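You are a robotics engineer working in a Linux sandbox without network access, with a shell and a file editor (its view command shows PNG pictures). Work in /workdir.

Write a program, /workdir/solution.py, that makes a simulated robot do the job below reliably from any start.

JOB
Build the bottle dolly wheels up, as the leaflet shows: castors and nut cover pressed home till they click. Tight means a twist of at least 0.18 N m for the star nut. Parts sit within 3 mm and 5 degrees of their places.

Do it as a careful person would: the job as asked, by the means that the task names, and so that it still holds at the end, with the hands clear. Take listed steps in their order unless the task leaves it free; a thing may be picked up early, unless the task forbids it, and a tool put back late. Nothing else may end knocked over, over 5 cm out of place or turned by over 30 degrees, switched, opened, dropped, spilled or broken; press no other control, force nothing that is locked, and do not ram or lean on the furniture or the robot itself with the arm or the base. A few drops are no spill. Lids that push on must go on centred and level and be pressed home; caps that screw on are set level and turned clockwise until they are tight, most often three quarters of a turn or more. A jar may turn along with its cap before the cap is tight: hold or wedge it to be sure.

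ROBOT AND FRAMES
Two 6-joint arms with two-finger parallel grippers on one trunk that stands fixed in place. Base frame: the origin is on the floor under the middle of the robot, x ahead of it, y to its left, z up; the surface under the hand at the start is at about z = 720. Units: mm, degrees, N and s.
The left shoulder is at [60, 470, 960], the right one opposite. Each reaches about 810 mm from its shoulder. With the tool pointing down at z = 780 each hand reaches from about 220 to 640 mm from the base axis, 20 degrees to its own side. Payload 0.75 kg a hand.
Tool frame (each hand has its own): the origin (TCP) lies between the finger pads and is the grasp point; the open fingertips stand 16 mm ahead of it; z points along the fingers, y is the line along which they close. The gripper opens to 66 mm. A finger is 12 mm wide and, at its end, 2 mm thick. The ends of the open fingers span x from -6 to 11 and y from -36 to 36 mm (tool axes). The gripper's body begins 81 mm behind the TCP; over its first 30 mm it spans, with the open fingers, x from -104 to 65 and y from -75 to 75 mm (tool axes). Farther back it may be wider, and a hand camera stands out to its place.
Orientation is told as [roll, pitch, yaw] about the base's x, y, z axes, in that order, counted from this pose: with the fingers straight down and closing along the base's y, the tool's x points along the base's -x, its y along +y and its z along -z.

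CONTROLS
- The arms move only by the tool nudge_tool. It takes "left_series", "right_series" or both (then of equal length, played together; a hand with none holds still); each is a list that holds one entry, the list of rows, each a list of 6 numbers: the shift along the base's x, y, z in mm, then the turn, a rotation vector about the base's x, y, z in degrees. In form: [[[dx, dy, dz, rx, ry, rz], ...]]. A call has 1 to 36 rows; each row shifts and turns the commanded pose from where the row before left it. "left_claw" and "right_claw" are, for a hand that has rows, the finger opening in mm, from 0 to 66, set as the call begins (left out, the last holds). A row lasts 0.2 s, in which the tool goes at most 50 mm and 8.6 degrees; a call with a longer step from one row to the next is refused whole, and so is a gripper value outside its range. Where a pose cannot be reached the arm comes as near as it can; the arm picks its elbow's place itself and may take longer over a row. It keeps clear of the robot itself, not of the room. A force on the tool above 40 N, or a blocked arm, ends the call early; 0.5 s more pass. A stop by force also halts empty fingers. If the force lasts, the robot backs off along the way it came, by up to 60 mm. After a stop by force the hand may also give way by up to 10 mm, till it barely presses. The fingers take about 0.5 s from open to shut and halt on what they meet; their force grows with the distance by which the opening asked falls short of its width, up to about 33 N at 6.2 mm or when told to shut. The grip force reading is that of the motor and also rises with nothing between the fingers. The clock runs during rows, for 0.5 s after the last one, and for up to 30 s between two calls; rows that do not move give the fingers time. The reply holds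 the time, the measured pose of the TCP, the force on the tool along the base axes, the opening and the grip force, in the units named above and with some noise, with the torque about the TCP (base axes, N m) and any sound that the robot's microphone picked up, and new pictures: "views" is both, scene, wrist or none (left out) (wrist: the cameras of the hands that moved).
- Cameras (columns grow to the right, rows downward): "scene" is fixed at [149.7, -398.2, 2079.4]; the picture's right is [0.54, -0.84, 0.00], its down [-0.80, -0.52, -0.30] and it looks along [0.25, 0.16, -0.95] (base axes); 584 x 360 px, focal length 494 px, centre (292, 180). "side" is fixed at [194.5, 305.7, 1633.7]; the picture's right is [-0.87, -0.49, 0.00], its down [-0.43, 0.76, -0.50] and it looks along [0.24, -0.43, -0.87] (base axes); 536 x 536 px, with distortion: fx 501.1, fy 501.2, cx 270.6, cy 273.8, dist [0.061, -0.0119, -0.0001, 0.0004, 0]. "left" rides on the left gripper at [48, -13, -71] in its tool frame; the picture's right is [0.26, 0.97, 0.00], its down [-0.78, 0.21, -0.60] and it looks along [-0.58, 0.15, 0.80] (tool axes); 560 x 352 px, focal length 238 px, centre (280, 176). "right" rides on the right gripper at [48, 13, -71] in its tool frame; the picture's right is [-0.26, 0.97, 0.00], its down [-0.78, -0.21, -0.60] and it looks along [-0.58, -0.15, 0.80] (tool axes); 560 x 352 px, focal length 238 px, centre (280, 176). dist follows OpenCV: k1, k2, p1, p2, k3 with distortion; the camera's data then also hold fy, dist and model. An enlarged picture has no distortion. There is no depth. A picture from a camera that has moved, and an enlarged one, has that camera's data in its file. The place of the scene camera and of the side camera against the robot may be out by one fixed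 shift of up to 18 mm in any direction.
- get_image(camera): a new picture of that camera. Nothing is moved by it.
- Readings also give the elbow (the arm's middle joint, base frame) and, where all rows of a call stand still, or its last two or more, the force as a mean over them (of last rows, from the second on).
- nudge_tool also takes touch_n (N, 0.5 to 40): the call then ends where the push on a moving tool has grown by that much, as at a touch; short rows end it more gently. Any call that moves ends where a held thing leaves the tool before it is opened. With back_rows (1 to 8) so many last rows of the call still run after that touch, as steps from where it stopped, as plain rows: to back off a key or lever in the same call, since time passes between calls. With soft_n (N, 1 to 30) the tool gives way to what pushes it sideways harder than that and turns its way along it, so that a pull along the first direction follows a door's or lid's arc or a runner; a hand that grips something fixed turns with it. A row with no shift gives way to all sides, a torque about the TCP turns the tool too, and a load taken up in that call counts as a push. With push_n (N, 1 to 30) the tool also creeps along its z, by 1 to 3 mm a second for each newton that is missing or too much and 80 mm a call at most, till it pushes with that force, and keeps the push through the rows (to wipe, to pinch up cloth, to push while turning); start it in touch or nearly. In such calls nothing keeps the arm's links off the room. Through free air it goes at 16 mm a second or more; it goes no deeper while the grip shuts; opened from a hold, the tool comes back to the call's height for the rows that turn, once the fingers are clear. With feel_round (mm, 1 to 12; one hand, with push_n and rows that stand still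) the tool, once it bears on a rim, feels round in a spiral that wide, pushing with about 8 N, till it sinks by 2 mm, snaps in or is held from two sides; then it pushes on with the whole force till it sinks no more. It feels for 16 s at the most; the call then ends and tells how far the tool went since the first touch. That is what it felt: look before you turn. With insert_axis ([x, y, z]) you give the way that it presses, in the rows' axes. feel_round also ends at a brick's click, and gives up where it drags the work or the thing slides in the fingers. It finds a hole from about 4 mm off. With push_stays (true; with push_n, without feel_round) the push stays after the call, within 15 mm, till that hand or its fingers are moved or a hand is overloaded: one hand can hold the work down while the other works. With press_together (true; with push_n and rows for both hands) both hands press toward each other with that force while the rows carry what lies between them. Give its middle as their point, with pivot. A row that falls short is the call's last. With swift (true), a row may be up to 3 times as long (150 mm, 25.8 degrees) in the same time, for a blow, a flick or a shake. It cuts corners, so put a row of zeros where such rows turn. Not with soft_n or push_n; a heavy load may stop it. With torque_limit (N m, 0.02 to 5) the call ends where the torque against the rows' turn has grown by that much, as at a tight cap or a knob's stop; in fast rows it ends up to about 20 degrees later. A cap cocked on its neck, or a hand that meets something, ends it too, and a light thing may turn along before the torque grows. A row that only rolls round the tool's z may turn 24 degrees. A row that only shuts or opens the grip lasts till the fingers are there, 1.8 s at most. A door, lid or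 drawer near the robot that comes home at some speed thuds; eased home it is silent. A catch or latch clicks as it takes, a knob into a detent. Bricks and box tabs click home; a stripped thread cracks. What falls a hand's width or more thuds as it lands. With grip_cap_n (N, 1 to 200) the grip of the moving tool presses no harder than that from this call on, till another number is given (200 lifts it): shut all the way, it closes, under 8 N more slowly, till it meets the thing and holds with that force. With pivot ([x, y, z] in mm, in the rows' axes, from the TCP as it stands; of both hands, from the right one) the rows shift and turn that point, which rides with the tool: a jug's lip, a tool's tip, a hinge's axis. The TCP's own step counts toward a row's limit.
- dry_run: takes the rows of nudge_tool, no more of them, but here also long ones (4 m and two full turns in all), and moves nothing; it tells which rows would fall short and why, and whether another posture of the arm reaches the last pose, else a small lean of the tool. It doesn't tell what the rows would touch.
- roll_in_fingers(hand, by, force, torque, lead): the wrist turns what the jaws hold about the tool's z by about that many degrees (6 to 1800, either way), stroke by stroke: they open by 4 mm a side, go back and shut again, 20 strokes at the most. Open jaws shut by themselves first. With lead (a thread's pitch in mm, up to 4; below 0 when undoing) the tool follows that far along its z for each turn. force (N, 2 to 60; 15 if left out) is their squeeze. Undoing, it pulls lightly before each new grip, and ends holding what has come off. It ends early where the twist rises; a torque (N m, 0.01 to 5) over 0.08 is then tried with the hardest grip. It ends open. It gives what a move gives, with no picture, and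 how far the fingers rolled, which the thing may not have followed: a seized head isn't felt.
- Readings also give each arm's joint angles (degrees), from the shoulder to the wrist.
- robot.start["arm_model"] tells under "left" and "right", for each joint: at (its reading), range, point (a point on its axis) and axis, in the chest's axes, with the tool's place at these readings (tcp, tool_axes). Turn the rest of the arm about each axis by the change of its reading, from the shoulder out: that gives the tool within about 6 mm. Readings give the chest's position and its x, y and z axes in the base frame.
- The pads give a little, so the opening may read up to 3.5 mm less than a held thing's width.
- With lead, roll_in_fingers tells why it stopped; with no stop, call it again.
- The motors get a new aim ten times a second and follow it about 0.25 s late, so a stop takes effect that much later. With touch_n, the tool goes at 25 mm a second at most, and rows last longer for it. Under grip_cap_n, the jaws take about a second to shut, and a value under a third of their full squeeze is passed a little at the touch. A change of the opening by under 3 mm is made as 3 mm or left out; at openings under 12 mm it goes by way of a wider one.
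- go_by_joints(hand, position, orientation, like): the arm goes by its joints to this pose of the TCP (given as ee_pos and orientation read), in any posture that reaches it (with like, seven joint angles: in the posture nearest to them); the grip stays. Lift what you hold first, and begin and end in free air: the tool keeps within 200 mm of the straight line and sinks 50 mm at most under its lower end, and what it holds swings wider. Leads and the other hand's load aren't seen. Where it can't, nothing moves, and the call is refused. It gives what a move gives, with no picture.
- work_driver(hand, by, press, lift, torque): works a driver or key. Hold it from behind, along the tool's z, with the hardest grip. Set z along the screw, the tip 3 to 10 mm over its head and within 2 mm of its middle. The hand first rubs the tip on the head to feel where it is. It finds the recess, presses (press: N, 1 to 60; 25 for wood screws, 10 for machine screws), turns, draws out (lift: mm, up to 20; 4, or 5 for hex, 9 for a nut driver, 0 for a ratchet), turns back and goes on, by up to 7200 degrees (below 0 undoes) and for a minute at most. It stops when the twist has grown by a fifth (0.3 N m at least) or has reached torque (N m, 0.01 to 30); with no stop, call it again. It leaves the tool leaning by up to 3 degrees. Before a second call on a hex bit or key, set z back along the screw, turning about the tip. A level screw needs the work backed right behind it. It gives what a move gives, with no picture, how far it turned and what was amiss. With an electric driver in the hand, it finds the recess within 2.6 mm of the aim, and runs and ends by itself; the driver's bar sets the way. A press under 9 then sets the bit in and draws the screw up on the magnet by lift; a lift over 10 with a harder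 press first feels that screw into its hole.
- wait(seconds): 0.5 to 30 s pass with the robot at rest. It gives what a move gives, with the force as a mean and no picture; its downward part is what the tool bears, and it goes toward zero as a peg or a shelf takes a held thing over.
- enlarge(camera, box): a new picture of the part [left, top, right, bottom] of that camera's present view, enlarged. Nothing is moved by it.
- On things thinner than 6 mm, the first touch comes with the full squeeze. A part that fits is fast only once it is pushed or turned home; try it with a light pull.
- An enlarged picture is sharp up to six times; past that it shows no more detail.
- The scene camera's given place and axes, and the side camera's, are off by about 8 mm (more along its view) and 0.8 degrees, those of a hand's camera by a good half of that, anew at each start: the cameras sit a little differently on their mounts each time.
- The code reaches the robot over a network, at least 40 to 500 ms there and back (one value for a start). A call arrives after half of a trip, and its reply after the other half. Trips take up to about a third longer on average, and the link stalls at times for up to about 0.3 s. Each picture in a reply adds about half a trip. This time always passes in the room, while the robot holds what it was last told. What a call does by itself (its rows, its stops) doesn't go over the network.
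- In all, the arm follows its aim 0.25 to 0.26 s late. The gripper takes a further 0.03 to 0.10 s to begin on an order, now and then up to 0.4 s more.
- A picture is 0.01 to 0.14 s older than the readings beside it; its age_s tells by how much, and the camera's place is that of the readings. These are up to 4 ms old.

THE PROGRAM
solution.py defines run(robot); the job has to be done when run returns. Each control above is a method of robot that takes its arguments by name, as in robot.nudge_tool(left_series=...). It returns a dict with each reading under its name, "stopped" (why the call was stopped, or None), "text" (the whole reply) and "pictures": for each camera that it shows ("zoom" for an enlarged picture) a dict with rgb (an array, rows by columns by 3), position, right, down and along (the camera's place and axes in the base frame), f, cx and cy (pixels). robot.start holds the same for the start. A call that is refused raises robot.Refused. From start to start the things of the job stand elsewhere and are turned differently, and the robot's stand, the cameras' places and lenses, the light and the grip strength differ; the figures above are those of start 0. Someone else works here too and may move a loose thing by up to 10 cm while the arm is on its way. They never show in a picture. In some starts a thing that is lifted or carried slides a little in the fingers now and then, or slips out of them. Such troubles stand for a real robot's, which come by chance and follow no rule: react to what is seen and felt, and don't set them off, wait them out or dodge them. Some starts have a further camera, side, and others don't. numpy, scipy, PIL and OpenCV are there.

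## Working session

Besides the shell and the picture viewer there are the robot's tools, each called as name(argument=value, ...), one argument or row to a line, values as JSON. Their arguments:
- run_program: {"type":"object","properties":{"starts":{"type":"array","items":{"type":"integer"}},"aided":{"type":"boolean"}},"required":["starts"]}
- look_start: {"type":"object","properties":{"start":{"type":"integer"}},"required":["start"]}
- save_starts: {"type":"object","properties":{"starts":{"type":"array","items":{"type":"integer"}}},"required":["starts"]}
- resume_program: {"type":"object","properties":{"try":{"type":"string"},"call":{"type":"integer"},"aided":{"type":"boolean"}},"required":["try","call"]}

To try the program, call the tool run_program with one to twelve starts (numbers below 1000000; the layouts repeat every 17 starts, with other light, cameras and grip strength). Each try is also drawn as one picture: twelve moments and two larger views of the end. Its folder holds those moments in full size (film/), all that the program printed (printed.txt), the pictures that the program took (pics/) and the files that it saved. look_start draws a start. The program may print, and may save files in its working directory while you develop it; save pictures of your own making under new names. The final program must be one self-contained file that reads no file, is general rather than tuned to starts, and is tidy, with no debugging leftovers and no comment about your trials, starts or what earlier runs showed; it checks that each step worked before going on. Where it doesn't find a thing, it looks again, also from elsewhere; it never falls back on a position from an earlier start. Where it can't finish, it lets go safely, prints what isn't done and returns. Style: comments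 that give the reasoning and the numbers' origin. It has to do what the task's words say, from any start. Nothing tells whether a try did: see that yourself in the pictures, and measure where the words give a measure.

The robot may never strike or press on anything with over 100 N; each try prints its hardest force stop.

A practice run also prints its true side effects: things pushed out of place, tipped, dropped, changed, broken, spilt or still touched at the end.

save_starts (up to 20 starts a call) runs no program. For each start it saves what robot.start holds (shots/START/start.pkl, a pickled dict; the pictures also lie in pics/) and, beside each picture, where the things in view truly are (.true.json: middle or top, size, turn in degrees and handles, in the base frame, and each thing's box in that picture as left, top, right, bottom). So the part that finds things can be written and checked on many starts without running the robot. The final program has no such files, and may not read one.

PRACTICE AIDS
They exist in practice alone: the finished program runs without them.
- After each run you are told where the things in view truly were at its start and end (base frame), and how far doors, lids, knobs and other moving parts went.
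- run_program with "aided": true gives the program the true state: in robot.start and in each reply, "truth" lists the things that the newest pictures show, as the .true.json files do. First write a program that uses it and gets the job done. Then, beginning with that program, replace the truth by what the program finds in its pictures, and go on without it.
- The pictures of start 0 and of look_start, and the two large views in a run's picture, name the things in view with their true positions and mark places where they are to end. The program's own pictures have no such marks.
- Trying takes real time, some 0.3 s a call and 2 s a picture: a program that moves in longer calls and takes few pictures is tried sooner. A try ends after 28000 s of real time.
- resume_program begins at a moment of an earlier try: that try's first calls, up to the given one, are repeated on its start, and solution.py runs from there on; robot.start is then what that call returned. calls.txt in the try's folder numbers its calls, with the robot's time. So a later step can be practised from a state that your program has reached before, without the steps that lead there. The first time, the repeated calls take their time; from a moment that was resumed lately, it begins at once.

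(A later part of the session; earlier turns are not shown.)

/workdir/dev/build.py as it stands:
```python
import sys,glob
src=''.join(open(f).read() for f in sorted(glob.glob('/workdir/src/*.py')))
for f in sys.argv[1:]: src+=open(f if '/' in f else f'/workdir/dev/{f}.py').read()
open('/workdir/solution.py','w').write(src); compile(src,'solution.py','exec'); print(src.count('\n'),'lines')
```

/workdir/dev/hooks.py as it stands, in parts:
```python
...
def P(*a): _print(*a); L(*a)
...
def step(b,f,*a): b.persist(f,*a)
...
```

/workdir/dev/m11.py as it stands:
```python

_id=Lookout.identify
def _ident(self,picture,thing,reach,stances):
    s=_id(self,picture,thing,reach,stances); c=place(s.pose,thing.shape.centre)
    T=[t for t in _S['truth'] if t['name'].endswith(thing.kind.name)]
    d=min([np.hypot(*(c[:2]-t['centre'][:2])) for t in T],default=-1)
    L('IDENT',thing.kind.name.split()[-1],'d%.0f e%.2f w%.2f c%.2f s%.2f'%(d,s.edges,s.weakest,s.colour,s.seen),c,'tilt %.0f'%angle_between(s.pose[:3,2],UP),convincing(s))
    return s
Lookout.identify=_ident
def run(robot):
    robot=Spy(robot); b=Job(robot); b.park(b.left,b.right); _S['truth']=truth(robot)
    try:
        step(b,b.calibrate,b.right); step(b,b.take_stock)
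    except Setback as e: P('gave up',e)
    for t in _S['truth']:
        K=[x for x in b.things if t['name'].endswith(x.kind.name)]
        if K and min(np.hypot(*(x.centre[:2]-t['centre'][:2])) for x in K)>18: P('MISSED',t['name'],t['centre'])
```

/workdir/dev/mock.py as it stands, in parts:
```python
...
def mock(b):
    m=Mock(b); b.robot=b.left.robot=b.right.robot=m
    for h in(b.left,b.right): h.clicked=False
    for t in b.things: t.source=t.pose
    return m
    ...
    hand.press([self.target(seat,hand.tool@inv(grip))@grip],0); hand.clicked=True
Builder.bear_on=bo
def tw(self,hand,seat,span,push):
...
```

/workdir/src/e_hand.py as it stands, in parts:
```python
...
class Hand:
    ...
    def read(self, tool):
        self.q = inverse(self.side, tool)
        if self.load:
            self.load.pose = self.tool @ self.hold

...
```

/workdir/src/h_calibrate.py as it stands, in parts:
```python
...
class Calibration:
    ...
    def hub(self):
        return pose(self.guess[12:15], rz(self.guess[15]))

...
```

```bash
cd /workdir && sed -i 's/^Builder.bear_on=bo/Job.bear_on=bo/; s/    for h in(b.left,b.right): h.clicked=False/    for h in(b.left,b.right): h.clicked=False; h.bias=np.zeros(3)/' dev/mock.py && (timeout 550 python3 dev/mock.py 037_start6 873 025_start3 104 025_start8 101 025_start9 101 > /tmp/m1.txt 2>&1 & timeout 550 python3 dev/mock.py 025_start11 97 025_start12 105 024_start1 85 019_start2 98 > /tmp/m2.txt 2>&1; wait; cat /tmp/m1.txt /tmp/m2.txt)
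```

```text
Traceback (most recent call last):
  File "<string>", line 2127, in add
  File "<string>", line 2096, in fit_castor
  File "<string>", line 2275, in g
  File "<string>", line 1531, in grasp
NoGrip: the right hand finds no grip on the castor
037_start6 873 149 calls 797 rows 66s: swing_dolly; hand_over right; castor 4  11s; move right; swing_dolly; SETBACK the right hand finds no grip on the castor; move right; SETBACK the right hand finds no grip on the castor; move right; SETBACK the right hand finds no grip on the castor; move right; SETBACK the right hand finds no grip on the castor; move right; SETBACK the right hand finds no grip on the castor; move right; SETBACK the right hand finds no grip on the castor; move right; SETBACK the right hand finds no grip on the castor; move right; SETBACK the right hand finds no grip on the castor
Traceback (most recent call last):
  File "<string>", line 2264, in _enter
  File "<string>", line 1764, in enter
  File "<string>", line 1749, in hover
  File "<string>", line 1041, in go
Setback: the left hand has no free way
025_start3 104 299 calls 2369 rows 39s: arm 1  0s; arm 2  0s; arm 3  0s; arm 4  0s; arm 5  0s; clamp plate 1  1s; star nut 1  2s; nut cover 1  1s; castor 1  3s; hand_over right; castor 2  6s; hand_over right; castor 3  6s; swing_dolly; hand_over right; castor 4  8s; move right; swing_dolly; hand_over right; SETBACK the left hand has no free way; SETBACK the left hand has no free way; SETBACK the left hand has no free way; SETBACK the left hand has no free way; SETBACK the left hand has no free way; SETBACK the left hand has no free way; SETBACK the left hand has no free way; SETBACK the left hand has no free way
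Traceback (most recent call last):
  File "<string>", line 1969, in lay_arm
  File "<string>", line 1950, in fetch
  File "<string>", line 2275, in g
  File "<string>", line 1531, in grasp
NoGrip: the left hand finds no grip on the arm

During handling of the above exception, another exception occurred:

Traceback (most recent call last):
  File "<string>", line 2275, in g
  File "<string>", line 1601, in move
  File "<string>", line 2275, in g
  File "<string>", line 1531, in grasp
NoGrip: the left hand finds no grip on the arm
025_start8 101 88 calls 534 rows 5s: arm 1  1s; arm 2  1s; arm 3  1s; SETBACK the left hand finds no grip on the arm; bring_nearer left; move left; arm 4  3s; SETBACK the left hand finds no grip on the arm; bring_nearer left; move left; SETBACK the left hand finds no grip on the arm; SETBACK the left hand finds no grip on the arm; bring_nearer left; move left; SETBACK the left hand finds no grip on the arm; SETBACK the left hand finds no grip on the arm; bring_nearer left; move left; SETBACK the left hand finds no grip on the arm; SETBACK the left hand finds no grip on the arm; bring_nearer left; move left; SETBACK the left hand finds no grip on the arm; SETBACK the left hand finds no grip on the arm; bring_nearer left; move left; SETBACK the left hand finds no grip on the arm; SETBACK the left hand finds no grip on the arm; bring_nearer left; move left; SETBACK the left hand finds no grip on the arm; SETBACK the left hand finds no grip on the arm; bring_nearer left; move left; SETBACK the left hand finds no grip on the arm; SETBACK the left hand finds no grip on the arm; bring_nearer left; move left; SETBACK the left hand finds no grip on the arm
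025_start9 101 290 calls 2156 rows 29s: arm 1  1s; arm 2  1s; arm 3  1s; SETBACK the left hand finds no grip on the arm; bring_nearer left; move left; arm 4  2s; SETBACK the left hand finds no grip on the arm; bring_nearer left; move left; arm 5  1s; clamp plate 1  2s; star nut 1  2s; nut cover 1  1s; castor 1  2s; castor 2  4s; castor 3  4s; swing_dolly; castor 4  5s; move right; swing_dolly; hand_over right; castor 5  8s
025_start11 97 269 calls 2085 rows 22s: arm 1  0s; arm 2  1s; arm 3  0s; arm 4  0s; SETBACK the left hand finds no grip on the arm; bring_nearer left; move left; arm 5  1s; clamp plate 1  1s; star nut 1  2s; nut cover 1  1s; castor 1  2s; castor 2  2s; castor 3  2s; swing_dolly; castor 4  3s; move right; hand_over right; castor 5  7s
Traceback (most recent call last):
  File "<string>", line 1784, in insert
  File "<string>", line 2275, in g
  File "<string>", line 1735, in take_aim
  File "<string>", line 1041, in go
Setback: the right hand has no free way
025_start12 105 95 calls 679 rows 8s: arm 1  1s; arm 2  1s; arm 3  1s; arm 4  1s; SETBACK the left hand finds no grip on the arm; bring_nearer left; move left; arm 5  2s; SETBACK the right hand has no free way; SETBACK the right hand has no free way; SETBACK the right hand has no free way; SETBACK the right hand has no free way; SETBACK the right hand has no free way; SETBACK the right hand has no free way; SETBACK the right hand has no free way; SETBACK the right hand has no free way
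Traceback (most recent call last):
  File "<string>", line 2013, in screw_nut
  File "<string>", line 1950, in fetch
  File "<string>", line 2275, in g
  File "<string>", line 1531, in grasp
NoGrip: the right hand finds no grip on the star nut
024_start1 85 112 calls 758 rows 6s: arm 1  1s; arm 2  1s; arm 3  1s; arm 4  1s; SETBACK the left hand finds no grip on the arm; bring_nearer left; move left; arm 5  1s; clamp plate 1  1s; SETBACK the right hand finds no grip on the star nut; SETBACK the right hand finds no grip on the star nut; SETBACK the right hand finds no grip on the star nut; SETBACK the right hand finds no grip on the star nut; SETBACK the right hand finds no grip on the star nut; SETBACK the right hand finds no grip on the star nut; SETBACK the right hand finds no grip on the star nut; SETBACK the right hand finds no grip on the star nut
Traceback (most recent call last):
  File "/workdir/dev/mock.py", line 52, in <module>
    b.seats=[s for s in b.seats if hasattr(s,'entered')] or Job.__new__(Job) and None
                        ^^^^^^^
AttributeError: 'Job' object has no attribute 'seats'. Did you mean: 'seated'?
```

```bash
cd /workdir && ls shots/3 shots/3/pics; python3 - <<'EOF'
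import json,glob
f=sorted(glob.glob('/workdir/shots/3/pics/*scene*true.json')+glob.glob('/workdir/shots/3/*scene*true.json'))[0]
T=json.load(open(f))
for t in (T if isinstance(T,list) else T.get('things',T)): print({k:v for k,v in t.items() if k!='box'})
EOF
ls runs/038*/ck_* runs/025*/ck_* runs/024*/ck_*
```

```text
shots/3:
pics
start.pkl

shots/3/pics:
000_left.json
000_left.png
000_left.true.json
000_right.json
000_right.png
000_right.true.json
000_scene.json
000_scene.png
000_scene.true.json
000_side.json
000_side.png
000_side.true.json
{'name': 'dolly hub', 'centre': [405.0, -58.0, 745.0], 'size': [124.0, 124.0, 51.0], 'yaw': 77.0, 'tilt': 0, 'foot_top_z': [720.0, 771.0]}
{'name': 'dolly arm', 'centre': [285.0, 234.0, 736.0], 'size': [128.0, 30.0, 27.0], 'yaw': -86.0, 'tilt': 3, 'foot_top_z': [719.0, 752.0]}
{'name': 'dolly arm', 'centre': [341.0, 238.0, 736.0], 'size': [128.0, 30.0, 27.0], 'yaw': -86.0, 'tilt': 3, 'foot_top_z': [719.0, 752.0]}
{'name': 'dolly arm', 'centre': [397.0, 242.0, 736.0], 'size': [128.0, 30.0, 27.0], 'yaw': -86.0, 'tilt': 3, 'foot_top_z': [719.0, 752.0]}
{'name': 'dolly arm', 'centre': [452.0, 247.0, 736.0], 'size': [128.0, 30.0, 27.0], 'yaw': -86.0, 'tilt': 3, 'foot_top_z': [719.0, 752.0]}
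{'name': 'dolly arm', 'centre': [508.0, 251.0, 736.0], 'size': [128.0, 30.0, 27.0], 'yaw': -86.0, 'tilt': 3, 'foot_top_z': [719.0, 752.0]}
{'name': 'clamp plate', 'centre': [309.0, -308.0, 731.0], 'size': [104.0, 104.0, 15.0], 'yaw': -8.0, 'tilt': 0, 'foot_top_z': [724.0, 739.0]}
{'name': 'star nut', 'centre': [295.0, -405.0, 734.0], 'size': [46.0, 46.0, 21.0], 'yaw': -90.0, 'tilt': 0, 'foot_top_z': [724.0, 745.0]}
{'name': 'nut cover', 'centre': [365.0, -405.0, 729.0], 'size': [28.0, 28.0, 11.0], 'yaw': -90.0, 'tilt': 0, 'foot_top_z': [724.0, 735.0]}
{'name': 'castor', 'centre': [394.0, -324.0, 738.0], 'size': [31.0, 28.0, 59.0], 'yaw': -34.0, 'tilt': 90, 'foot_top_z': [724.0, 752.0]}
{'name': 'castor', 'centre': [593.0, -304.0, 735.0], 'size': [31.0, 28.0, 59.0], 'yaw': 114.0, 'tilt': 95, 'foot_top_z': [716.0, 753.0]}
{'name': 'castor', 'centre': [328.0, -495.0, 734.0], 'size': [31.0, 28.0, 59.0], 'yaw': 141.0, 'tilt': 90, 'foot_top_z': [720.0, 748.0]}
{'name': 'castor', 'centre': [563.0, -226.0, 736.0], 'size': [31.0, 28.0, 59.0], 'yaw': 137.0, 'tilt': 94, 'foot_top_z': [720.0, 752.0]}
{'name': 'castor', 'centre': [541.0, -418.0, 755.0], 'size': [31.0, 28.0, 59.0], 'yaw': 154.0, 'tilt': 7, 'foot_top_z': [723.0, 786.0]}
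{'name': 'first castor wheel', 'centre': [387.0, -347.0, 738.0], 'moves': 'turns', 'axis': [0.0, 0.0, -1.0], 'pivot': [387.0, -347.0, 738.0], 'now': 0.0, 'shut_open': [0.0, 360.0]}
{'name': 'castor tray', 'centre': [405.0, -345.0, 732.0], 'size': [210.0, 310.0, 24.0], 'yaw': -90.0, 'tilt': 0, 'foot_top_z': [720.0, 744.0]}
runs/024_start1/ck_109.pkl
runs/024_start1/ck_151.pkl
runs/024_start1/ck_181.pkl
runs/024_start1/ck_240.pkl
runs/024_start1/ck_26.pkl
runs/024_start1/ck_298.pkl
runs/024_start1/ck_347.pkl
runs/024_start1/ck_65.pkl
runs/024_start1/ck_85.pkl
runs/024_start6/ck_112.pkl
runs/024_start6/ck_197.pkl
runs/024_start6/ck_225.pkl
runs/024_start6/ck_26.pkl
runs/024_start6/ck_373.pkl
runs/024_start6/ck_449.pkl
runs/024_start6/ck_502.pkl
runs/024_start6/ck_61.pkl
runs/024_start6/ck_84.pkl
runs/025_start10/ck_101.pkl
runs/025_start10/ck_112.pkl
runs/025_start10/ck_26.pkl
runs/025_start10/ck_54.pkl
runs/025_start10/ck_77.pkl
runs/025_start11/ck_109.pkl
runs/025_start11/ck_25.pkl
runs/025_start11/ck_52.pkl
runs/025_start11/ck_73.pkl
runs/025_start11/ck_97.pkl
runs/025_start12/ck_105.pkl
runs/025_start12/ck_117.pkl
runs/025_start12/ck_25.pkl
runs/025_start12/ck_58.pkl
runs/025_start12/ck_81.pkl
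runs/025_start3/ck_104.pkl
runs/025_start3/ck_115.pkl
runs/025_start3/ck_25.pkl
runs/025_start3/ck_58.pkl
runs/025_start3/ck_79.pkl
runs/025_start8/ck_101.pkl
runs/025_start8/ck_111.pkl
runs/025_start8/ck_25.pkl
runs/025_start8/ck_57.pkl
runs/025_start8/ck_77.pkl
runs/025_start9/ck_101.pkl
runs/025_start9/ck_111.pkl
runs/025_start9/ck_25.pkl
runs/025_start9/ck_57.pkl
runs/025_start9/ck_77.pkl
runs/038_start17/ck_27.pkl
runs/038_start17/ck_63.pkl
runs/038_start20/ck_27.pkl
runs/038_start20/ck_65.pkl
runs/038_start21/ck_26.pkl
runs/038_start21/ck_55.pkl
runs/038_start22/ck_26.pkl
runs/038_start22/ck_53.pkl
runs/038_start24/ck_27.pkl
runs/038_start24/ck_56.pkl
runs/038_start27/ck_27.pkl
runs/038_start27/ck_59.pkl
runs/038_start30/ck_27.pkl
runs/038_start30/ck_54.pkl
runs/038_start32/ck_27.pkl
runs/038_start32/ck_82.pkl
runs/038_start33/ck_26.pkl
runs/038_start33/ck_91.pkl
```

```bash
cd /workdir && python3 - <<'EOF'
s=open('dev/m11.py').read()
s=s.replace("step(b,b.take_stock)\n","step(b,b.take_stock); seen=[(x.kind.name,x.centre) for x in b.things]; step(b,b.site_hub); step(b,b.calibrate,b.left)\n").replace("    try:\n","    seen=[]\n    try:\n")
s=s[:s.index("    for t in _S['truth']:\n        K=")]+"""    hub=[c for n,c in seen if n=='hub']; d=hub[0][:2]-[t['centre'][:2] for t in _S['truth'] if t['name'].endswith('hub')][0] if hub else 0
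    for t in _S['truth']:
        K=[c for n,c in seen if t['name'].endswith(n)]
        if K and min(np.hypot(*(c[:2]-d-t['centre'][:2])) for c in K)>18: P('MISSED',t['name'],t['centre'])
"""
open('dev/m11.py','w').write(s)
EOF
python3 dev/build.py hooks m11
```

```text
2317 lines
```

run_program(
  starts=[34,35,36,37,38,39,40,41,42,43,44,45],
  aided=true,
)

```text
start 34: the program ran to its end; ended at 134 s after 94 calls; force stops 0; side effects: none; picture: runs/039_start34/film.png
truly, at the start (base frame, mm): dolly hub middle [528.0, -112.0, 745.0], turned -108.0 degrees; dolly arm middle [408.0, 231.0, 736.0], turned -97.0 degrees; dolly arm middle [464.0, 225.0, 736.0], turned -97.0 degrees; dolly arm middle [520.0, 218.0, 736.0], turned -97.0 degrees; dolly arm middle [575.0, 212.0, 736.0], turned -97.0 degrees; dolly arm middle [631.0, 205.0, 736.0], turned -97.0 degrees; clamp plate middle [430.0, -355.0, 731.0], turned -90.0 degrees; star nut middle [395.0, -455.0, 734.0], turned -90.0 degrees; nut cover middle [465.0, -455.0, 729.0], turned -90.0 degrees; castor middle [543.0, -333.0, 755.0], turned 0.0 degrees; castor middle [530.0, -545.0, 734.0], turned -107.0 degrees; castor middle [543.0, -457.0, 755.0], turned 0.0 degrees; castor middle [693.0, -314.0, 734.0], turned -131.0 degrees; castor middle [640.0, -463.0, 755.0], turned 155.0 degrees; first castor wheel middle [550.0, -333.0, 778.0], turned to -0.0 degrees (shut 0.0, open 360.0); third castor wheel middle [550.0, -457.0, 778.0], turned to 0.0 degrees (shut 0.0, open 360.0)
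truly, at the end (base frame, mm): dolly hub middle [464.0, -98.0, 745.0], turned -107.0 degrees; dolly arm middle [408.0, 231.0, 736.0], turned -97.0 degrees; dolly arm middle [464.0, 225.0, 736.0], turned -97.0 degrees; dolly arm middle [520.0, 218.0, 736.0], turned -97.0 degrees; dolly arm middle [575.0, 212.0, 736.0], turned -97.0 degrees; dolly arm middle [631.0, 205.0, 736.0], turned -97.0 degrees; clamp plate middle [430.0, -355.0, 731.0], turned -90.0 degrees; star nut middle [395.0, -455.0, 734.0], turned -90.0 degrees; nut cover middle [465.0, -455.0, 729.0], turned -90.0 degrees; castor middle [543.0, -333.0, 755.0], turned 0.0 degrees; castor middle [530.0, -545.0, 734.0], turned -107.0 degrees; castor middle [543.0, -457.0, 755.0], turned 0.0 degrees; castor middle [693.0, -314.0, 734.0], turned -131.0 degrees; castor middle [640.0, -463.0, 755.0], turned 155.0 degrees; second castor wheel middle [507.0, -546.0, 734.0], turned to 0.0 degrees (shut 0.0, open 360.0)
truly, parts that move: first castor wheel turns from 0 (shut) to 360 (open) degrees: -0 at the start, -0 to -0 on the way, -0 at the end; third castor wheel turns from 0 (shut) to 360 (open) degrees: 0 at the start, 0 to 0 on the way, 0 at the end; second castor wheel turns from 0 (shut) to 360 (open) degrees: 0 at the start, 0 to 0 on the way, 0 at the end; fourth castor wheel turns from 0 (shut) to 360 (open) degrees: -18.9 at the start, -18.9 to -18.9 on the way, -18.9 at the end

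start 35: the program ran to its end; ended at 161 s after 112 calls; force stops 0; side effects: none; picture: runs/039_start35/film.png
truly, at the start (base frame, mm): dolly hub middle [400.0, -39.0, 745.0], turned 170.0 degrees; dolly arm middle [264.0, 284.0, 736.0], turned -105.0 degrees; dolly arm middle [318.0, 270.0, 736.0], turned -105.0 degrees; dolly arm middle [372.0, 255.0, 736.0], turned -105.0 degrees; dolly arm middle [426.0, 240.0, 736.0], turned -105.0 degrees; dolly arm middle [480.0, 226.0, 736.0], turned -105.0 degrees; clamp plate middle [254.0, -341.0, 731.0], turned -93.0 degrees; star nut middle [248.0, -438.0, 734.0], turned -86.0 degrees; nut cover middle [318.0, -434.0, 729.0], turned -86.0 degrees; castor middle [524.0, -253.0, 736.0], turned 48.0 degrees; castor middle [392.0, -369.0, 755.0], turned 4.0 degrees; castor middle [396.0, -431.0, 755.0], turned 4.0 degrees; castor middle [343.0, -324.0, 738.0], turned -170.0 degrees; castor middle [464.0, -395.0, 755.0], turned 4.0 degrees; fifth castor wheel middle [471.0, -395.0, 778.0], turned to -0.0 degrees (shut 0.0, open 360.0); second castor wheel middle [399.0, -368.0, 778.0], turned to -0.0 degrees (shut 0.0, open 360.0)
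truly, at the end (base frame, mm): dolly hub middle [365.0, -34.0, 745.0], turned 170.0 degrees; dolly arm middle [264.0, 284.0, 736.0], turned -105.0 degrees; dolly arm middle [318.0, 270.0, 736.0], turned -105.0 degrees; dolly arm middle [372.0, 255.0, 736.0], turned -105.0 degrees; dolly arm middle [426.0, 240.0, 736.0], turned -105.0 degrees; dolly arm middle [480.0, 226.0, 736.0], turned -105.0 degrees; clamp plate middle [254.0, -341.0, 731.0], turned -93.0 degrees; star nut middle [248.0, -438.0, 734.0], turned -86.0 degrees; nut cover middle [318.0, -434.0, 729.0], turned -86.0 degrees; castor middle [524.0, -253.0, 736.0], turned 48.0 degrees; castor middle [392.0, -369.0, 755.0], turned 4.0 degrees; castor middle [396.0, -431.0, 755.0], turned 4.0 degrees; castor middle [343.0, -324.0, 738.0], turned -170.0 degrees; castor middle [464.0, -395.0, 755.0], turned 4.0 degrees; third castor wheel middle [403.0, -430.0, 778.0], turned to -0.0 degrees (shut 0.0, open 360.0); cabinet top panel middle [284.0, -865.0, 740.0], turned -94.0 degrees
truly, parts that move: fifth castor wheel turns from 0 (shut) to 360 (open) degrees: -0 at the start, -0 to -0 on the way, -0 at the end; second castor wheel turns from 0 (shut) to 360 (open) degrees: -0 at the start, -0 to -0 on the way, -0 at the end; third castor wheel turns from 0 (shut) to 360 (open) degrees: -0 at the start, -0 to -0 on the way, -0 at the end; first castor wheel turns from 0 (shut) to 360 (open) degrees: 2.8 at the start, 2.8 to 2.8 on the way, 2.8 at the end; fourth castor wheel turns from 0 (shut) to 360 (open) degrees: 0 at the start, 0 to 0 on the way, 0 at the end
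MISSED dolly arm [426.0, 240.0, 736.0]
MISSED dolly arm [480.0, 226.0, 736.0]

start 36: the program ran to its end; ended at 172 s after 98 calls; force stops 0; side effects: none; picture: runs/039_start36/film.png
truly, at the start (base frame, mm): dolly hub middle [412.0, -33.0, 745.0], turned 179.0 degrees; dolly arm middle [266.0, 270.0, 736.0], turned -89.0 degrees; dolly arm middle [322.0, 271.0, 736.0], turned -89.0 degrees; dolly arm middle [378.0, 272.0, 736.0], turned -89.0 degrees; dolly arm middle [434.0, 273.0, 736.0], turned -89.0 degrees; dolly arm middle [490.0, 275.0, 736.0], turned -89.0 degrees; clamp plate middle [280.0, -305.0, 731.0], turned -90.0 degrees; star nut middle [227.0, -404.0, 734.0], turned 84.0 degrees; nut cover middle [315.0, -405.0, 729.0], turned -90.0 degrees; castor middle [388.0, -214.0, 734.0], turned -117.0 degrees; castor middle [393.0, -345.0, 755.0], turned 0.0 degrees; castor middle [495.0, -225.0, 737.0], turned -102.0 degrees; castor middle [463.0, -314.0, 755.0], turned 0.0 degrees; castor middle [463.0, -376.0, 755.0], turned 0.0 degrees; second castor wheel middle [400.0, -345.0, 778.0], turned to -0.0 degrees (shut 0.0, open 360.0); fifth castor wheel middle [470.0, -376.0, 778.0], turned to -0.0 degrees (shut 0.0, open 360.0)
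truly, at the end (base frame, mm): dolly hub middle [371.0, -11.0, 745.0], turned 179.0 degrees; dolly arm middle [266.0, 270.0, 736.0], turned -89.0 degrees; dolly arm middle [322.0, 271.0, 736.0], turned -89.0 degrees; dolly arm middle [378.0, 272.0, 736.0], turned -89.0 degrees; dolly arm middle [434.0, 273.0, 736.0], turned -89.0 degrees; dolly arm middle [490.0, 275.0, 736.0], turned -89.0 degrees; clamp plate middle [280.0, -305.0, 731.0], turned -90.0 degrees; star nut middle [227.0, -404.0, 734.0], turned 84.0 degrees; nut cover middle [315.0, -405.0, 729.0], turned -90.0 degrees; castor middle [388.0, -214.0, 734.0], turned -117.0 degrees; castor middle [393.0, -345.0, 755.0], turned 0.0 degrees; castor middle [495.0, -225.0, 737.0], turned -102.0 degrees; castor middle [463.0, -314.0, 755.0], turned 0.0 degrees; castor middle [463.0, -376.0, 755.0], turned 0.0 degrees; cabinet top panel middle [284.0, -865.0, 740.0], turned -94.0 degrees; second castor wheel middle [400.0, -345.0, 778.0], turned to -0.0 degrees (shut 0.0, open 360.0)
truly, parts that move: second castor wheel turns from 0 (shut) to 360 (open) degrees: -0 at the start, -0 to -0 on the way, -0 at the end; fifth castor wheel turns from 0 (shut) to 360 (open) degrees: -0 at the start, -0 to -0 on the way, -0 at the end; third castor wheel turns from 0 (shut) to 360 (open) degrees: -2.9 at the start, -2.9 to -2.9 on the way, -2.9 at the end; first castor wheel turns from 0 (shut) to 360 (open) degrees: 0 at the start, 0 to 0 on the way, 0 at the end

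start 37: the program ran to its end; ended at 152 s after 108 calls; force stops 0; side effects: none; picture: runs/039_start37/film.png
truly, at the start (base frame, mm): dolly hub middle [405.0, -58.0, 745.0], turned 77.0 degrees; dolly arm middle [285.0, 234.0, 736.0], turned -86.0 degrees; dolly arm middle [341.0, 238.0, 736.0], turned -86.0 degrees; dolly arm middle [397.0, 242.0, 736.0], turned -86.0 degrees; dolly arm middle [452.0, 247.0, 736.0], turned -86.0 degrees; dolly arm middle [508.0, 251.0, 736.0], turned -86.0 degrees; clamp plate middle [309.0, -308.0, 731.0], turned -8.0 degrees; star nut middle [295.0, -405.0, 734.0], turned -90.0 degrees; nut cover middle [365.0, -405.0, 729.0], turned -90.0 degrees; castor middle [394.0, -324.0, 738.0], turned -34.0 degrees; castor middle [593.0, -304.0, 735.0], turned 114.0 degrees; castor middle [328.0, -495.0, 734.0], turned 141.0 degrees; castor middle [563.0, -226.0, 736.0], turned 137.0 degrees; castor middle [541.0, -418.0, 755.0], turned 154.0 degrees; fifth castor wheel middle [537.0, -415.0, 778.0], turned to -0.4 degrees (shut 0.0, open 360.0); first castor wheel middle [387.0, -347.0, 738.0], turned to 0.0 degrees (shut 0.0, open 360.0)
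truly, at the end (base frame, mm): dolly hub middle [374.0, -39.0, 745.0], turned 77.0 degrees; dolly arm middle [285.0, 234.0, 736.0], turned -86.0 degrees; dolly arm middle [341.0, 238.0, 736.0], turned -86.0 degrees; dolly arm middle [397.0, 242.0, 736.0], turned -86.0 degrees; dolly arm middle [452.0, 247.0, 736.0], turned -86.0 degrees; dolly arm middle [508.0, 251.0, 736.0], turned -86.0 degrees; clamp plate middle [309.0, -308.0, 731.0], turned -8.0 degrees; star nut middle [295.0, -405.0, 734.0], turned -90.0 degrees; nut cover middle [365.0, -405.0, 729.0], turned -90.0 degrees; castor middle [394.0, -324.0, 738.0], turned -34.0 degrees; castor middle [593.0, -304.0, 735.0], turned 114.0 degrees; castor middle [328.0, -495.0, 734.0], turned 141.0 degrees; castor middle [563.0, -226.0, 736.0], turned 137.0 degrees; castor middle [541.0, -418.0, 755.0], turned 154.0 degrees; third castor wheel middle [308.0, -507.0, 734.0], turned to -4.2 degrees (shut 0.0, open 360.0); cabinet top panel middle [334.0, -865.0, 740.0], turned -94.0 degrees
truly, parts that move: fifth castor wheel turns from 0 (shut) to 360 (open) degrees: -0.4 at the start, -0.4 to -0.4 on the way, -0.4 at the end; first castor wheel turns from 0 (shut) to 360 (open) degrees: 0 at the start, 0 to 0 on the way, 0 at the end; third castor wheel turns from 0 (shut) to 360 (open) degrees: -4.2 at the start, -4.2 to -4.2 on the way, -4.2 at the end; fourth castor wheel turns from 0 (shut) to 360 (open) degrees: 3.1 at the start, 3.1 to 3.1 on the way, 3.1 at the end; second castor wheel turns from 0 (shut) to 360 (open) degrees: 23.4 at the start, 23.4 to 23.4 on the way, 23.4 at the end

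start 38: the program ran to its end; ended at 155 s after 102 calls; force stops 0; side effects: none; picture: runs/039_start38/film.png
truly, at the start (base frame, mm): dolly hub middle [422.0, -16.0, 745.0], turned -73.0 degrees; dolly arm middle [308.0, 286.0, 736.0], turned -94.0 degrees; dolly arm middle [364.0, 282.0, 736.0], turned -94.0 degrees; dolly arm middle [420.0, 278.0, 736.0], turned -94.0 degrees; dolly arm middle [476.0, 275.0, 736.0], turned -94.0 degrees; dolly arm middle [532.0, 271.0, 736.0], turned -94.0 degrees; clamp plate middle [306.0, -299.0, 731.0], turned -126.0 degrees; star nut middle [293.0, -427.0, 734.0], turned -177.0 degrees; nut cover middle [349.0, -409.0, 729.0], turned -89.0 degrees; castor middle [538.0, -228.0, 742.0], turned 120.0 degrees; castor middle [426.0, -347.0, 755.0], turned 1.0 degrees; castor middle [528.0, -513.0, 735.0], turned -163.0 degrees; castor middle [525.0, -315.0, 753.0], turned -180.0 degrees; castor middle [563.0, -360.0, 736.0], turned -52.0 degrees; second castor wheel middle [433.0, -347.0, 778.0], turned to -0.0 degrees (shut 0.0, open 360.0); fourth castor wheel middle [513.0, -317.0, 773.0], turned to -0.0 degrees (shut 0.0, open 360.0)
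truly, at the end (base frame, mm): dolly hub middle [368.0, -4.0, 745.0], turned -73.0 degrees; dolly arm middle [308.0, 286.0, 736.0], turned -94.0 degrees; dolly arm middle [364.0, 282.0, 736.0], turned -94.0 degrees; dolly arm middle [420.0, 278.0, 736.0], turned -94.0 degrees; dolly arm middle [476.0, 275.0, 736.0], turned -94.0 degrees; dolly arm middle [532.0, 271.0, 736.0], turned -94.0 degrees; clamp plate middle [306.0, -299.0, 731.0], turned -126.0 degrees; star nut middle [293.0, -427.0, 734.0], turned -177.0 degrees; nut cover middle [349.0, -409.0, 729.0], turned -89.0 degrees; castor middle [538.0, -228.0, 742.0], turned 120.0 degrees; castor middle [426.0, -347.0, 755.0], turned 1.0 degrees; castor middle [528.0, -513.0, 735.0], turned -163.0 degrees; castor middle [525.0, -315.0, 753.0], turned -180.0 degrees; castor middle [563.0, -360.0, 736.0], turned -52.0 degrees; cabinet top panel middle [334.0, -865.0, 740.0], turned -94.0 degrees; third castor wheel middle [505.0, -519.0, 740.0], turned to 2.9 degrees (shut 0.0, open 360.0)
truly, parts that move: second castor wheel turns from 0 (shut) to 360 (open) degrees: -0 at the start, -0 to -0 on the way, -0 at the end; fourth castor wheel turns from 0 (shut) to 360 (open) degrees: -0 at the start, -0 to -0 on the way, -0 at the end; third castor wheel turns from 0 (shut) to 360 (open) degrees: 2.9 at the start, 2.9 to 2.9 on the way, 2.9 at the end; first castor wheel turns from 0 (shut) to 360 (open) degrees: -6.5 at the start, -6.5 to -6.5 on the way, -6.5 at the end

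start 39: the program ran to its end; ended at 137 s after 101 calls; force stops 0; side effects: none; picture: runs/039_start39/film.png
truly, at the start (base frame, mm): dolly hub middle [462.0, -37.0, 745.0], turned 20.0 degrees; dolly arm middle [341.0, 169.0, 736.0], turned -73.0 degrees; dolly arm middle [394.0, 185.0, 736.0], turned -73.0 degrees; dolly arm middle [448.0, 201.0, 736.0], turned -73.0 degrees; dolly arm middle [502.0, 217.0, 736.0], turned -73.0 degrees; dolly arm middle [555.0, 233.0, 736.0], turned -73.0 degrees; clamp plate middle [324.0, -252.0, 731.0], turned -98.0 degrees; star nut middle [258.0, -338.0, 734.0], turned 78.0 degrees; nut cover middle [345.0, -356.0, 729.0], turned -98.0 degrees; castor middle [439.0, -246.0, 755.0], turned -8.0 degrees; castor middle [584.0, -279.0, 734.0], turned -85.0 degrees; castor middle [421.0, -369.0, 755.0], turned -8.0 degrees; castor middle [504.0, -286.0, 755.0], turned -8.0 degrees; castor middle [523.0, -350.0, 755.0], turned 145.0 degrees; third castor wheel middle [429.0, -370.0, 778.0], turned to 0.0 degrees (shut 0.0, open 360.0); fifth castor wheel middle [519.0, -347.0, 778.0], turned to -0.0 degrees (shut 0.0, open 360.0)
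truly, at the end (base frame, mm): dolly hub middle [439.0, -57.0, 745.0], turned 5.0 degrees; dolly arm middle [341.0, 169.0, 736.0], turned -73.0 degrees; dolly arm middle [394.0, 185.0, 736.0], turned -73.0 degrees; dolly arm middle [448.0, 201.0, 736.0], turned -73.0 degrees; dolly arm middle [502.0, 217.0, 736.0], turned -73.0 degrees; dolly arm middle [555.0, 233.0, 736.0], turned -73.0 degrees; clamp plate middle [324.0, -252.0, 731.0], turned -98.0 degrees; star nut middle [258.0, -338.0, 734.0], turned 78.0 degrees; nut cover middle [345.0, -356.0, 729.0], turned -98.0 degrees; castor middle [439.0, -246.0, 755.0], turned -8.0 degrees; castor middle [584.0, -279.0, 734.0], turned -85.0 degrees; castor middle [421.0, -369.0, 755.0], turned -8.0 degrees; castor middle [504.0, -286.0, 755.0], turned -8.0 degrees; castor middle [523.0, -350.0, 755.0], turned 145.0 degrees; cabinet top panel middle [334.0, -865.0, 740.0], turned -94.0 degrees; third castor wheel middle [429.0, -370.0, 778.0], turned to 0.0 degrees (shut 0.0, open 360.0)
truly, parts that move: third castor wheel turns from 0 (shut) to 360 (open) degrees: 0 at the start, 0 to 0 on the way, 0 at the end; fifth castor wheel turns from 0 (shut) to 360 (open) degrees: -0 at the start, -0 to -0 on the way, -0 at the end; first castor wheel turns from 0 (shut) to 360 (open) degrees: -0 at the start, -0 to -0 on the way, -0 at the end; fourth castor wheel turns from 0 (shut) to 360 (open) degrees: 0 at the start, 0 to 0 on the way, 0 at the end

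start 40: the program ran to its end; ended at 121 s after 79 calls; force stops 0; side effects: none; picture: runs/039_start40/film.png
truly, at the start (base frame, mm): dolly hub middle [393.0, -65.0, 745.0], turned 80.0 degrees; dolly arm middle [250.0, 179.0, 736.0], turned -76.0 degrees; dolly arm middle [304.0, 193.0, 736.0], turned -76.0 degrees; dolly arm middle [359.0, 206.0, 736.0], turned -76.0 degrees; dolly arm middle [413.0, 220.0, 736.0], turned -76.0 degrees; dolly arm middle [467.0, 234.0, 736.0], turned -76.0 degrees; clamp plate middle [277.0, -301.0, 731.0], turned -48.0 degrees; star nut middle [238.0, -412.0, 734.0], turned -90.0 degrees; nut cover middle [308.0, -412.0, 729.0], turned -90.0 degrees; castor middle [385.0, -290.0, 755.0], turned 0.0 degrees; castor middle [385.0, -352.0, 755.0], turned 0.0 degrees; castor middle [519.0, -270.0, 741.0], turned 50.0 degrees; castor middle [521.0, -376.0, 738.0], turned -36.0 degrees; castor middle [455.0, -383.0, 755.0], turned 0.0 degrees; first castor wheel middle [393.0, -290.0, 778.0], turned to 0.0 degrees (shut 0.0, open 360.0); second castor wheel middle [393.0, -352.0, 778.0], turned to -0.0 degrees (shut 0.0, open 360.0)
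truly, at the end (base frame, mm): dolly hub middle [393.0, -65.0, 745.0], turned 80.0 degrees; dolly arm middle [250.0, 179.0, 736.0], turned -76.0 degrees; dolly arm middle [304.0, 193.0, 736.0], turned -76.0 degrees; dolly arm middle [359.0, 206.0, 736.0], turned -76.0 degrees; dolly arm middle [413.0, 220.0, 736.0], turned -76.0 degrees; dolly arm middle [467.0, 234.0, 736.0], turned -76.0 degrees; clamp plate middle [277.0, -301.0, 731.0], turned -48.0 degrees; star nut middle [238.0, -412.0, 734.0], turned -90.0 degrees; nut cover middle [308.0, -412.0, 729.0], turned -90.0 degrees; castor middle [385.0, -290.0, 755.0], turned 0.0 degrees; castor middle [385.0, -352.0, 755.0], turned 0.0 degrees; castor middle [519.0, -270.0, 741.0], turned 50.0 degrees; castor middle [521.0, -376.0, 738.0], turned -36.0 degrees; castor middle [455.0, -383.0, 755.0], turned 0.0 degrees; cabinet top panel middle [284.0, -865.0, 740.0], turned -94.0 degrees; second castor wheel middle [393.0, -352.0, 778.0], turned to -0.0 degrees (shut 0.0, open 360.0)
truly, parts that move: first castor wheel turns from 0 (shut) to 360 (open) degrees: 0 at the start, 0 to 0 on the way, 0 at the end; second castor wheel turns from 0 (shut) to 360 (open) degrees: -0 at the start, -0 to -0 on the way, -0 at the end; third castor wheel turns from 0 (shut) to 360 (open) degrees: -18.3 at the start, -18.3 to -18.3 on the way, -18.3 at the end

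start 41: the program ran to its end; ended at 168 s after 102 calls; force stops 0; side effects: none; picture: runs/039_start41/film.png
truly, at the start (base frame, mm): dolly hub middle [511.0, -76.0, 745.0], turned -126.0 degrees; dolly arm middle [368.0, 194.0, 736.0], turned -80.0 degrees; dolly arm middle [423.0, 204.0, 736.0], turned -80.0 degrees; dolly arm middle [479.0, 213.0, 736.0], turned -80.0 degrees; dolly arm middle [534.0, 222.0, 736.0], turned -80.0 degrees; dolly arm middle [589.0, 231.0, 736.0], turned -80.0 degrees; clamp plate middle [367.0, -290.0, 731.0], turned -87.0 degrees; star nut middle [336.0, -392.0, 734.0], turned -87.0 degrees; nut cover middle [406.0, -389.0, 729.0], turned -87.0 degrees; castor middle [478.0, -263.0, 755.0], turned 3.0 degrees; castor middle [481.0, -325.0, 755.0], turned 3.0 degrees; castor middle [491.0, -511.0, 734.0], turned 79.0 degrees; castor middle [550.0, -291.0, 755.0], turned 3.0 degrees; castor middle [552.0, -353.0, 755.0], turned 3.0 degrees; first castor wheel middle [486.0, -263.0, 778.0], turned to 0.0 degrees (shut 0.0, open 360.0); second castor wheel middle [489.0, -325.0, 778.0], turned to -0.0 degrees (shut 0.0, open 360.0)
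truly, at the end (base frame, mm): dolly hub middle [412.0, -60.0, 745.0], turned -96.0 degrees; dolly arm middle [368.0, 194.0, 736.0], turned -80.0 degrees; dolly arm middle [423.0, 204.0, 736.0], turned -80.0 degrees; dolly arm middle [479.0, 213.0, 736.0], turned -80.0 degrees; dolly arm middle [534.0, 222.0, 736.0], turned -80.0 degrees; dolly arm middle [589.0, 231.0, 736.0], turned -80.0 degrees; clamp plate middle [367.0, -290.0, 731.0], turned -87.0 degrees; star nut middle [336.0, -392.0, 734.0], turned -87.0 degrees; nut cover middle [406.0, -389.0, 729.0], turned -87.0 degrees; castor middle [478.0, -263.0, 755.0], turned 3.0 degrees; castor middle [481.0, -325.0, 755.0], turned 3.0 degrees; castor middle [491.0, -511.0, 734.0], turned 79.0 degrees; castor middle [550.0, -291.0, 755.0], turned 3.0 degrees; castor middle [552.0, -353.0, 755.0], turned 3.0 degrees; cabinet top panel middle [384.0, -865.0, 740.0], turned -94.0 degrees; third castor wheel middle [514.0, -508.0, 734.0], turned to 0.0 degrees (shut 0.0, open 360.0)
truly, parts that move: first castor wheel turns from 0 (shut) to 360 (open) degrees: 0 at the start, 0 to 0 on the way, 0 at the end; second castor wheel turns from 0 (shut) to 360 (open) degrees: -0 at the start, -0 to -0 on the way, -0 at the end; third castor wheel turns from 0 (shut) to 360 (open) degrees: 0 at the start, 0 to 0 on the way, 0 at the end; fourth castor wheel turns from 0 (shut) to 360 (open) degrees: 0 at the start, 0 to 0 on the way, 0 at the end

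start 42: the program ran to its end; ended at 167 s after 104 calls; force stops 0; side effects: none; picture: runs/039_start42/film.png
truly, at the start (base frame, mm): dolly hub middle [383.0, -90.0, 745.0], turned 98.0 degrees; dolly arm middle [333.0, 319.0, 736.0], turned -108.0 degrees; dolly arm middle [386.0, 302.0, 736.0], turned -108.0 degrees; dolly arm middle [439.0, 285.0, 736.0], turned -108.0 degrees; dolly arm middle [493.0, 268.0, 736.0], turned -108.0 degrees; dolly arm middle [546.0, 251.0, 736.0], turned -108.0 degrees; clamp plate middle [332.0, -311.0, 731.0], turned -91.0 degrees; star nut middle [296.0, -411.0, 734.0], turned -91.0 degrees; nut cover middle [394.0, -424.0, 729.0], turned 103.0 degrees; castor middle [445.0, -290.0, 755.0], turned -1.0 degrees; castor middle [445.0, -352.0, 755.0], turned -1.0 degrees; castor middle [444.0, -414.0, 755.0], turned -1.0 degrees; castor middle [544.0, -273.0, 755.0], turned -176.0 degrees; castor middle [514.0, -384.0, 755.0], turned -1.0 degrees; second castor wheel middle [452.0, -352.0, 778.0], turned to 0.0 degrees (shut 0.0, open 360.0); third castor wheel middle [451.0, -414.0, 778.0], turned to 0.0 degrees (shut 0.0, open 360.0)
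truly, at the end (base frame, mm): dolly hub middle [380.0, -9.0, 745.0], turned 129.0 degrees; dolly arm middle [333.0, 319.0, 736.0], turned -108.0 degrees; dolly arm middle [386.0, 302.0, 736.0], turned -108.0 degrees; dolly arm middle [439.0, 285.0, 736.0], turned -108.0 degrees; dolly arm middle [493.0, 268.0, 736.0], turned -108.0 degrees; dolly arm middle [546.0, 251.0, 736.0], turned -108.0 degrees; clamp plate middle [332.0, -311.0, 731.0], turned -91.0 degrees; star nut middle [296.0, -411.0, 734.0], turned -91.0 degrees; nut cover middle [394.0, -424.0, 729.0], turned 103.0 degrees; castor middle [445.0, -290.0, 755.0], turned -1.0 degrees; castor middle [445.0, -352.0, 755.0], turned -1.0 degrees; castor middle [444.0, -414.0, 755.0], turned -1.0 degrees; castor middle [544.0, -273.0, 755.0], turned -176.0 degrees; castor middle [514.0, -384.0, 755.0], turned -1.0 degrees; cabinet top panel middle [334.0, -865.0, 740.0], turned -94.0 degrees; third castor wheel middle [451.0, -414.0, 778.0], turned to 0.0 degrees (shut 0.0, open 360.0)
truly, parts that move: second castor wheel turns from 0 (shut) to 360 (open) degrees: 0 at the start, 0 to 0 on the way, 0 at the end; third castor wheel turns from 0 (shut) to 360 (open) degrees: 0 at the start, 0 to 0 on the way, 0 at the end; fourth castor wheel turns from 0 (shut) to 360 (open) degrees: 0.3 at the start, 0.3 to 0.3 on the way, 0.3 at the end; first castor wheel turns from 0 (shut) to 360 (open) degrees: 0 at the start, 0 to 0 on the way, 0 at the end

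start 43: the program ran to its end; ended at 188 s after 112 calls; force stops 0; side effects: none; picture: runs/039_start43/film.png
truly, at the start (base frame, mm): dolly hub middle [562.0, -89.0, 745.0], turned -49.0 degrees; dolly arm middle [428.0, 228.0, 736.0], turned -84.0 degrees; dolly arm middle [484.0, 234.0, 736.0], turned -84.0 degrees; dolly arm middle [540.0, 239.0, 736.0], turned -84.0 degrees; dolly arm middle [595.0, 245.0, 736.0], turned -84.0 degrees; dolly arm middle [651.0, 250.0, 736.0], turned -84.0 degrees; clamp plate middle [430.0, -319.0, 731.0], turned -95.0 degrees; star nut middle [383.0, -429.0, 734.0], turned -16.0 degrees; nut cover middle [457.0, -437.0, 729.0], turned 34.0 degrees; castor middle [544.0, -307.0, 755.0], turned -5.0 degrees; castor middle [539.0, -369.0, 755.0], turned -5.0 degrees; castor middle [534.0, -430.0, 755.0], turned -5.0 degrees; castor middle [660.0, -312.0, 747.0], turned 178.0 degrees; castor middle [606.0, -406.0, 755.0], turned -5.0 degrees; first castor wheel middle [552.0, -308.0, 778.0], turned to -0.0 degrees (shut 0.0, open 360.0); second castor wheel middle [546.0, -369.0, 778.0], turned to 0.0 degrees (shut 0.0, open 360.0)
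truly, at the end (base frame, mm): dolly hub middle [458.0, -67.0, 745.0], turned -19.0 degrees; dolly arm middle [428.0, 228.0, 736.0], turned -84.0 degrees; dolly arm middle [484.0, 234.0, 736.0], turned -84.0 degrees; dolly arm middle [540.0, 239.0, 736.0], turned -84.0 degrees; dolly arm middle [595.0, 245.0, 736.0], turned -84.0 degrees; dolly arm middle [651.0, 250.0, 736.0], turned -84.0 degrees; clamp plate middle [430.0, -319.0, 731.0], turned -95.0 degrees; star nut middle [383.0, -429.0, 734.0], turned -16.0 degrees; nut cover middle [457.0, -437.0, 729.0], turned 34.0 degrees; castor middle [544.0, -307.0, 755.0], turned -5.0 degrees; castor middle [539.0, -369.0, 755.0], turned -5.0 degrees; castor middle [534.0, -430.0, 755.0], turned -5.0 degrees; castor middle [660.0, -312.0, 747.0], turned 178.0 degrees; castor middle [606.0, -406.0, 755.0], turned -5.0 degrees; cabinet top panel middle [434.0, -865.0, 740.0], turned -94.0 degrees; third castor wheel middle [541.0, -431.0, 778.0], turned to 0.0 degrees (shut 0.0, open 360.0)
truly, parts that move: first castor wheel turns from 0 (shut) to 360 (open) degrees: -0 at the start, -0 to -0 on the way, -0 at the end; second castor wheel turns from 0 (shut) to 360 (open) degrees: 0 at the start, 0 to 0 on the way, 0 at the end; third castor wheel turns from 0 (shut) to 360 (open) degrees: 0 at the start, 0 to 0 on the way, 0 at the end; fourth castor wheel turns from 0 (shut) to 360 (open) degrees: -7 at the start, -7 to -7 on the way, -7 at the end

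start 44: the program ran to its end; ended at 151 s after 111 calls; force stops 0; side effects: none; picture: runs/039_start44/film.png
truly, at the start (base frame, mm): dolly hub middle [444.0, -104.0, 745.0], turned 32.0 degrees; dolly arm middle [381.0, 135.0, 736.0], turned -81.0 degrees; dolly arm middle [436.0, 143.0, 736.0], turned -81.0 degrees; dolly arm middle [492.0, 152.0, 736.0], turned -81.0 degrees; dolly arm middle [547.0, 160.0, 736.0], turned -81.0 degrees; dolly arm middle [602.0, 169.0, 736.0], turned -81.0 degrees; clamp plate middle [380.0, -405.0, 731.0], turned -90.0 degrees; star nut middle [345.0, -505.0, 734.0], turned -90.0 degrees; nut cover middle [413.0, -492.0, 729.0], turned 71.0 degrees; castor middle [493.0, -383.0, 755.0], turned 0.0 degrees; castor middle [424.0, -309.0, 734.0], turned -113.0 degrees; castor middle [489.0, -587.0, 734.0], turned 52.0 degrees; castor middle [654.0, -367.0, 734.0], turned 13.0 degrees; castor middle [563.0, -476.0, 755.0], turned 0.0 degrees; second castor wheel middle [401.0, -307.0, 734.0], turned to 0.0 degrees (shut 0.0, open 360.0); first castor wheel middle [500.0, -383.0, 778.0], turned to 0.0 degrees (shut 0.0, open 360.0)
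truly, at the end (base frame, mm): dolly hub middle [458.0, -129.0, 745.0], turned 31.0 degrees; dolly arm middle [381.0, 135.0, 736.0], turned -81.0 degrees; dolly arm middle [436.0, 143.0, 736.0], turned -81.0 degrees; dolly arm middle [492.0, 152.0, 736.0], turned -81.0 degrees; dolly arm middle [547.0, 160.0, 736.0], turned -81.0 degrees; dolly arm middle [602.0, 169.0, 736.0], turned -81.0 degrees; clamp plate middle [380.0, -405.0, 731.0], turned -90.0 degrees; star nut middle [345.0, -505.0, 734.0], turned -90.0 degrees; nut cover middle [413.0, -492.0, 729.0], turned 71.0 degrees; castor middle [493.0, -383.0, 755.0], turned 0.0 degrees; castor middle [424.0, -309.0, 734.0], turned -113.0 degrees; castor middle [489.0, -587.0, 734.0], turned 52.0 degrees; castor middle [654.0, -367.0, 734.0], turned 13.0 degrees; castor middle [563.0, -476.0, 755.0], turned 0.0 degrees; third castor wheel middle [511.0, -595.0, 734.0], turned to 0.0 degrees (shut 0.0, open 360.0)
truly, parts that move: second castor wheel turns from 0 (shut) to 360 (open) degrees: 0 at the start, 0 to 0 on the way, 0 at the end; first castor wheel turns from 0 (shut) to 360 (open) degrees: 0 at the start, 0 to 0 on the way, 0 at the end; third castor wheel turns from 0 (shut) to 360 (open) degrees: 0 at the start, 0 to 0 on the way, 0 at the end

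start 45: the program ran to its end; ended at 194 s after 105 calls; force stops 0; side effects: none; picture: runs/039_start45/film.png
truly, at the start (base frame, mm): dolly hub middle [529.0, 5.0, 745.0], turned -128.0 degrees; dolly arm middle [400.0, 242.0, 736.0], turned -91.0 degrees; dolly arm middle [456.0, 241.0, 736.0], turned -91.0 degrees; dolly arm middle [512.0, 240.0, 736.0], turned -91.0 degrees; dolly arm middle [568.0, 239.0, 736.0], turned -91.0 degrees; dolly arm middle [624.0, 238.0, 736.0], turned -91.0 degrees; clamp plate middle [397.0, -300.0, 731.0], turned -90.0 degrees; star nut middle [363.0, -401.0, 734.0], turned -90.0 degrees; nut cover middle [432.0, -400.0, 729.0], turned -90.0 degrees; castor middle [509.0, -278.0, 755.0], turned 0.0 degrees; castor middle [510.0, -340.0, 755.0], turned 0.0 degrees; castor middle [510.0, -402.0, 755.0], turned 0.0 degrees; castor middle [579.0, -308.0, 755.0], turned 0.0 degrees; castor middle [638.0, -365.0, 739.0], turned 18.0 degrees; second castor wheel middle [517.0, -339.0, 778.0], turned to 0.0 degrees (shut 0.0, open 360.0); first castor wheel middle [517.0, -277.0, 778.0], turned to 0.0 degrees (shut 0.0, open 360.0)
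truly, at the end (base frame, mm): dolly hub middle [443.0, -51.0, 745.0], turned -98.0 degrees; dolly arm middle [400.0, 242.0, 736.0], turned -91.0 degrees; dolly arm middle [456.0, 241.0, 736.0], turned -91.0 degrees; dolly arm middle [512.0, 240.0, 736.0], turned -91.0 degrees; dolly arm middle [568.0, 239.0, 736.0], turned -91.0 degrees; dolly arm middle [624.0, 238.0, 736.0], turned -91.0 degrees; clamp plate middle [397.0, -300.0, 731.0], turned -90.0 degrees; star nut middle [363.0, -401.0, 734.0], turned -90.0 degrees; nut cover middle [432.0, -400.0, 729.0], turned -90.0 degrees; castor middle [509.0, -278.0, 755.0], turned 0.0 degrees; castor middle [510.0, -340.0, 755.0], turned 0.0 degrees; castor middle [510.0, -402.0, 755.0], turned 0.0 degrees; castor middle [579.0, -308.0, 755.0], turned 0.0 degrees; castor middle [638.0, -365.0, 739.0], turned 18.0 degrees; cabinet top panel middle [434.0, -865.0, 740.0], turned -94.0 degrees
truly, parts that move: second castor wheel turns from 0 (shut) to 360 (open) degrees: 0 at the start, 0 to 0 on the way, 0 at the end; first castor wheel turns from 0 (shut) to 360 (open) degrees: 0 at the start, 0 to 0 on the way, 0 at the end; third castor wheel turns from 0 (shut) to 360 (open) degrees: -0 at the start, -0 to -0 on the way, -0 at the end; fourth castor wheel turns from 0 (shut) to 360 (open) degrees: 0 at the start, 0 to 0 on the way, 0 at the end
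```

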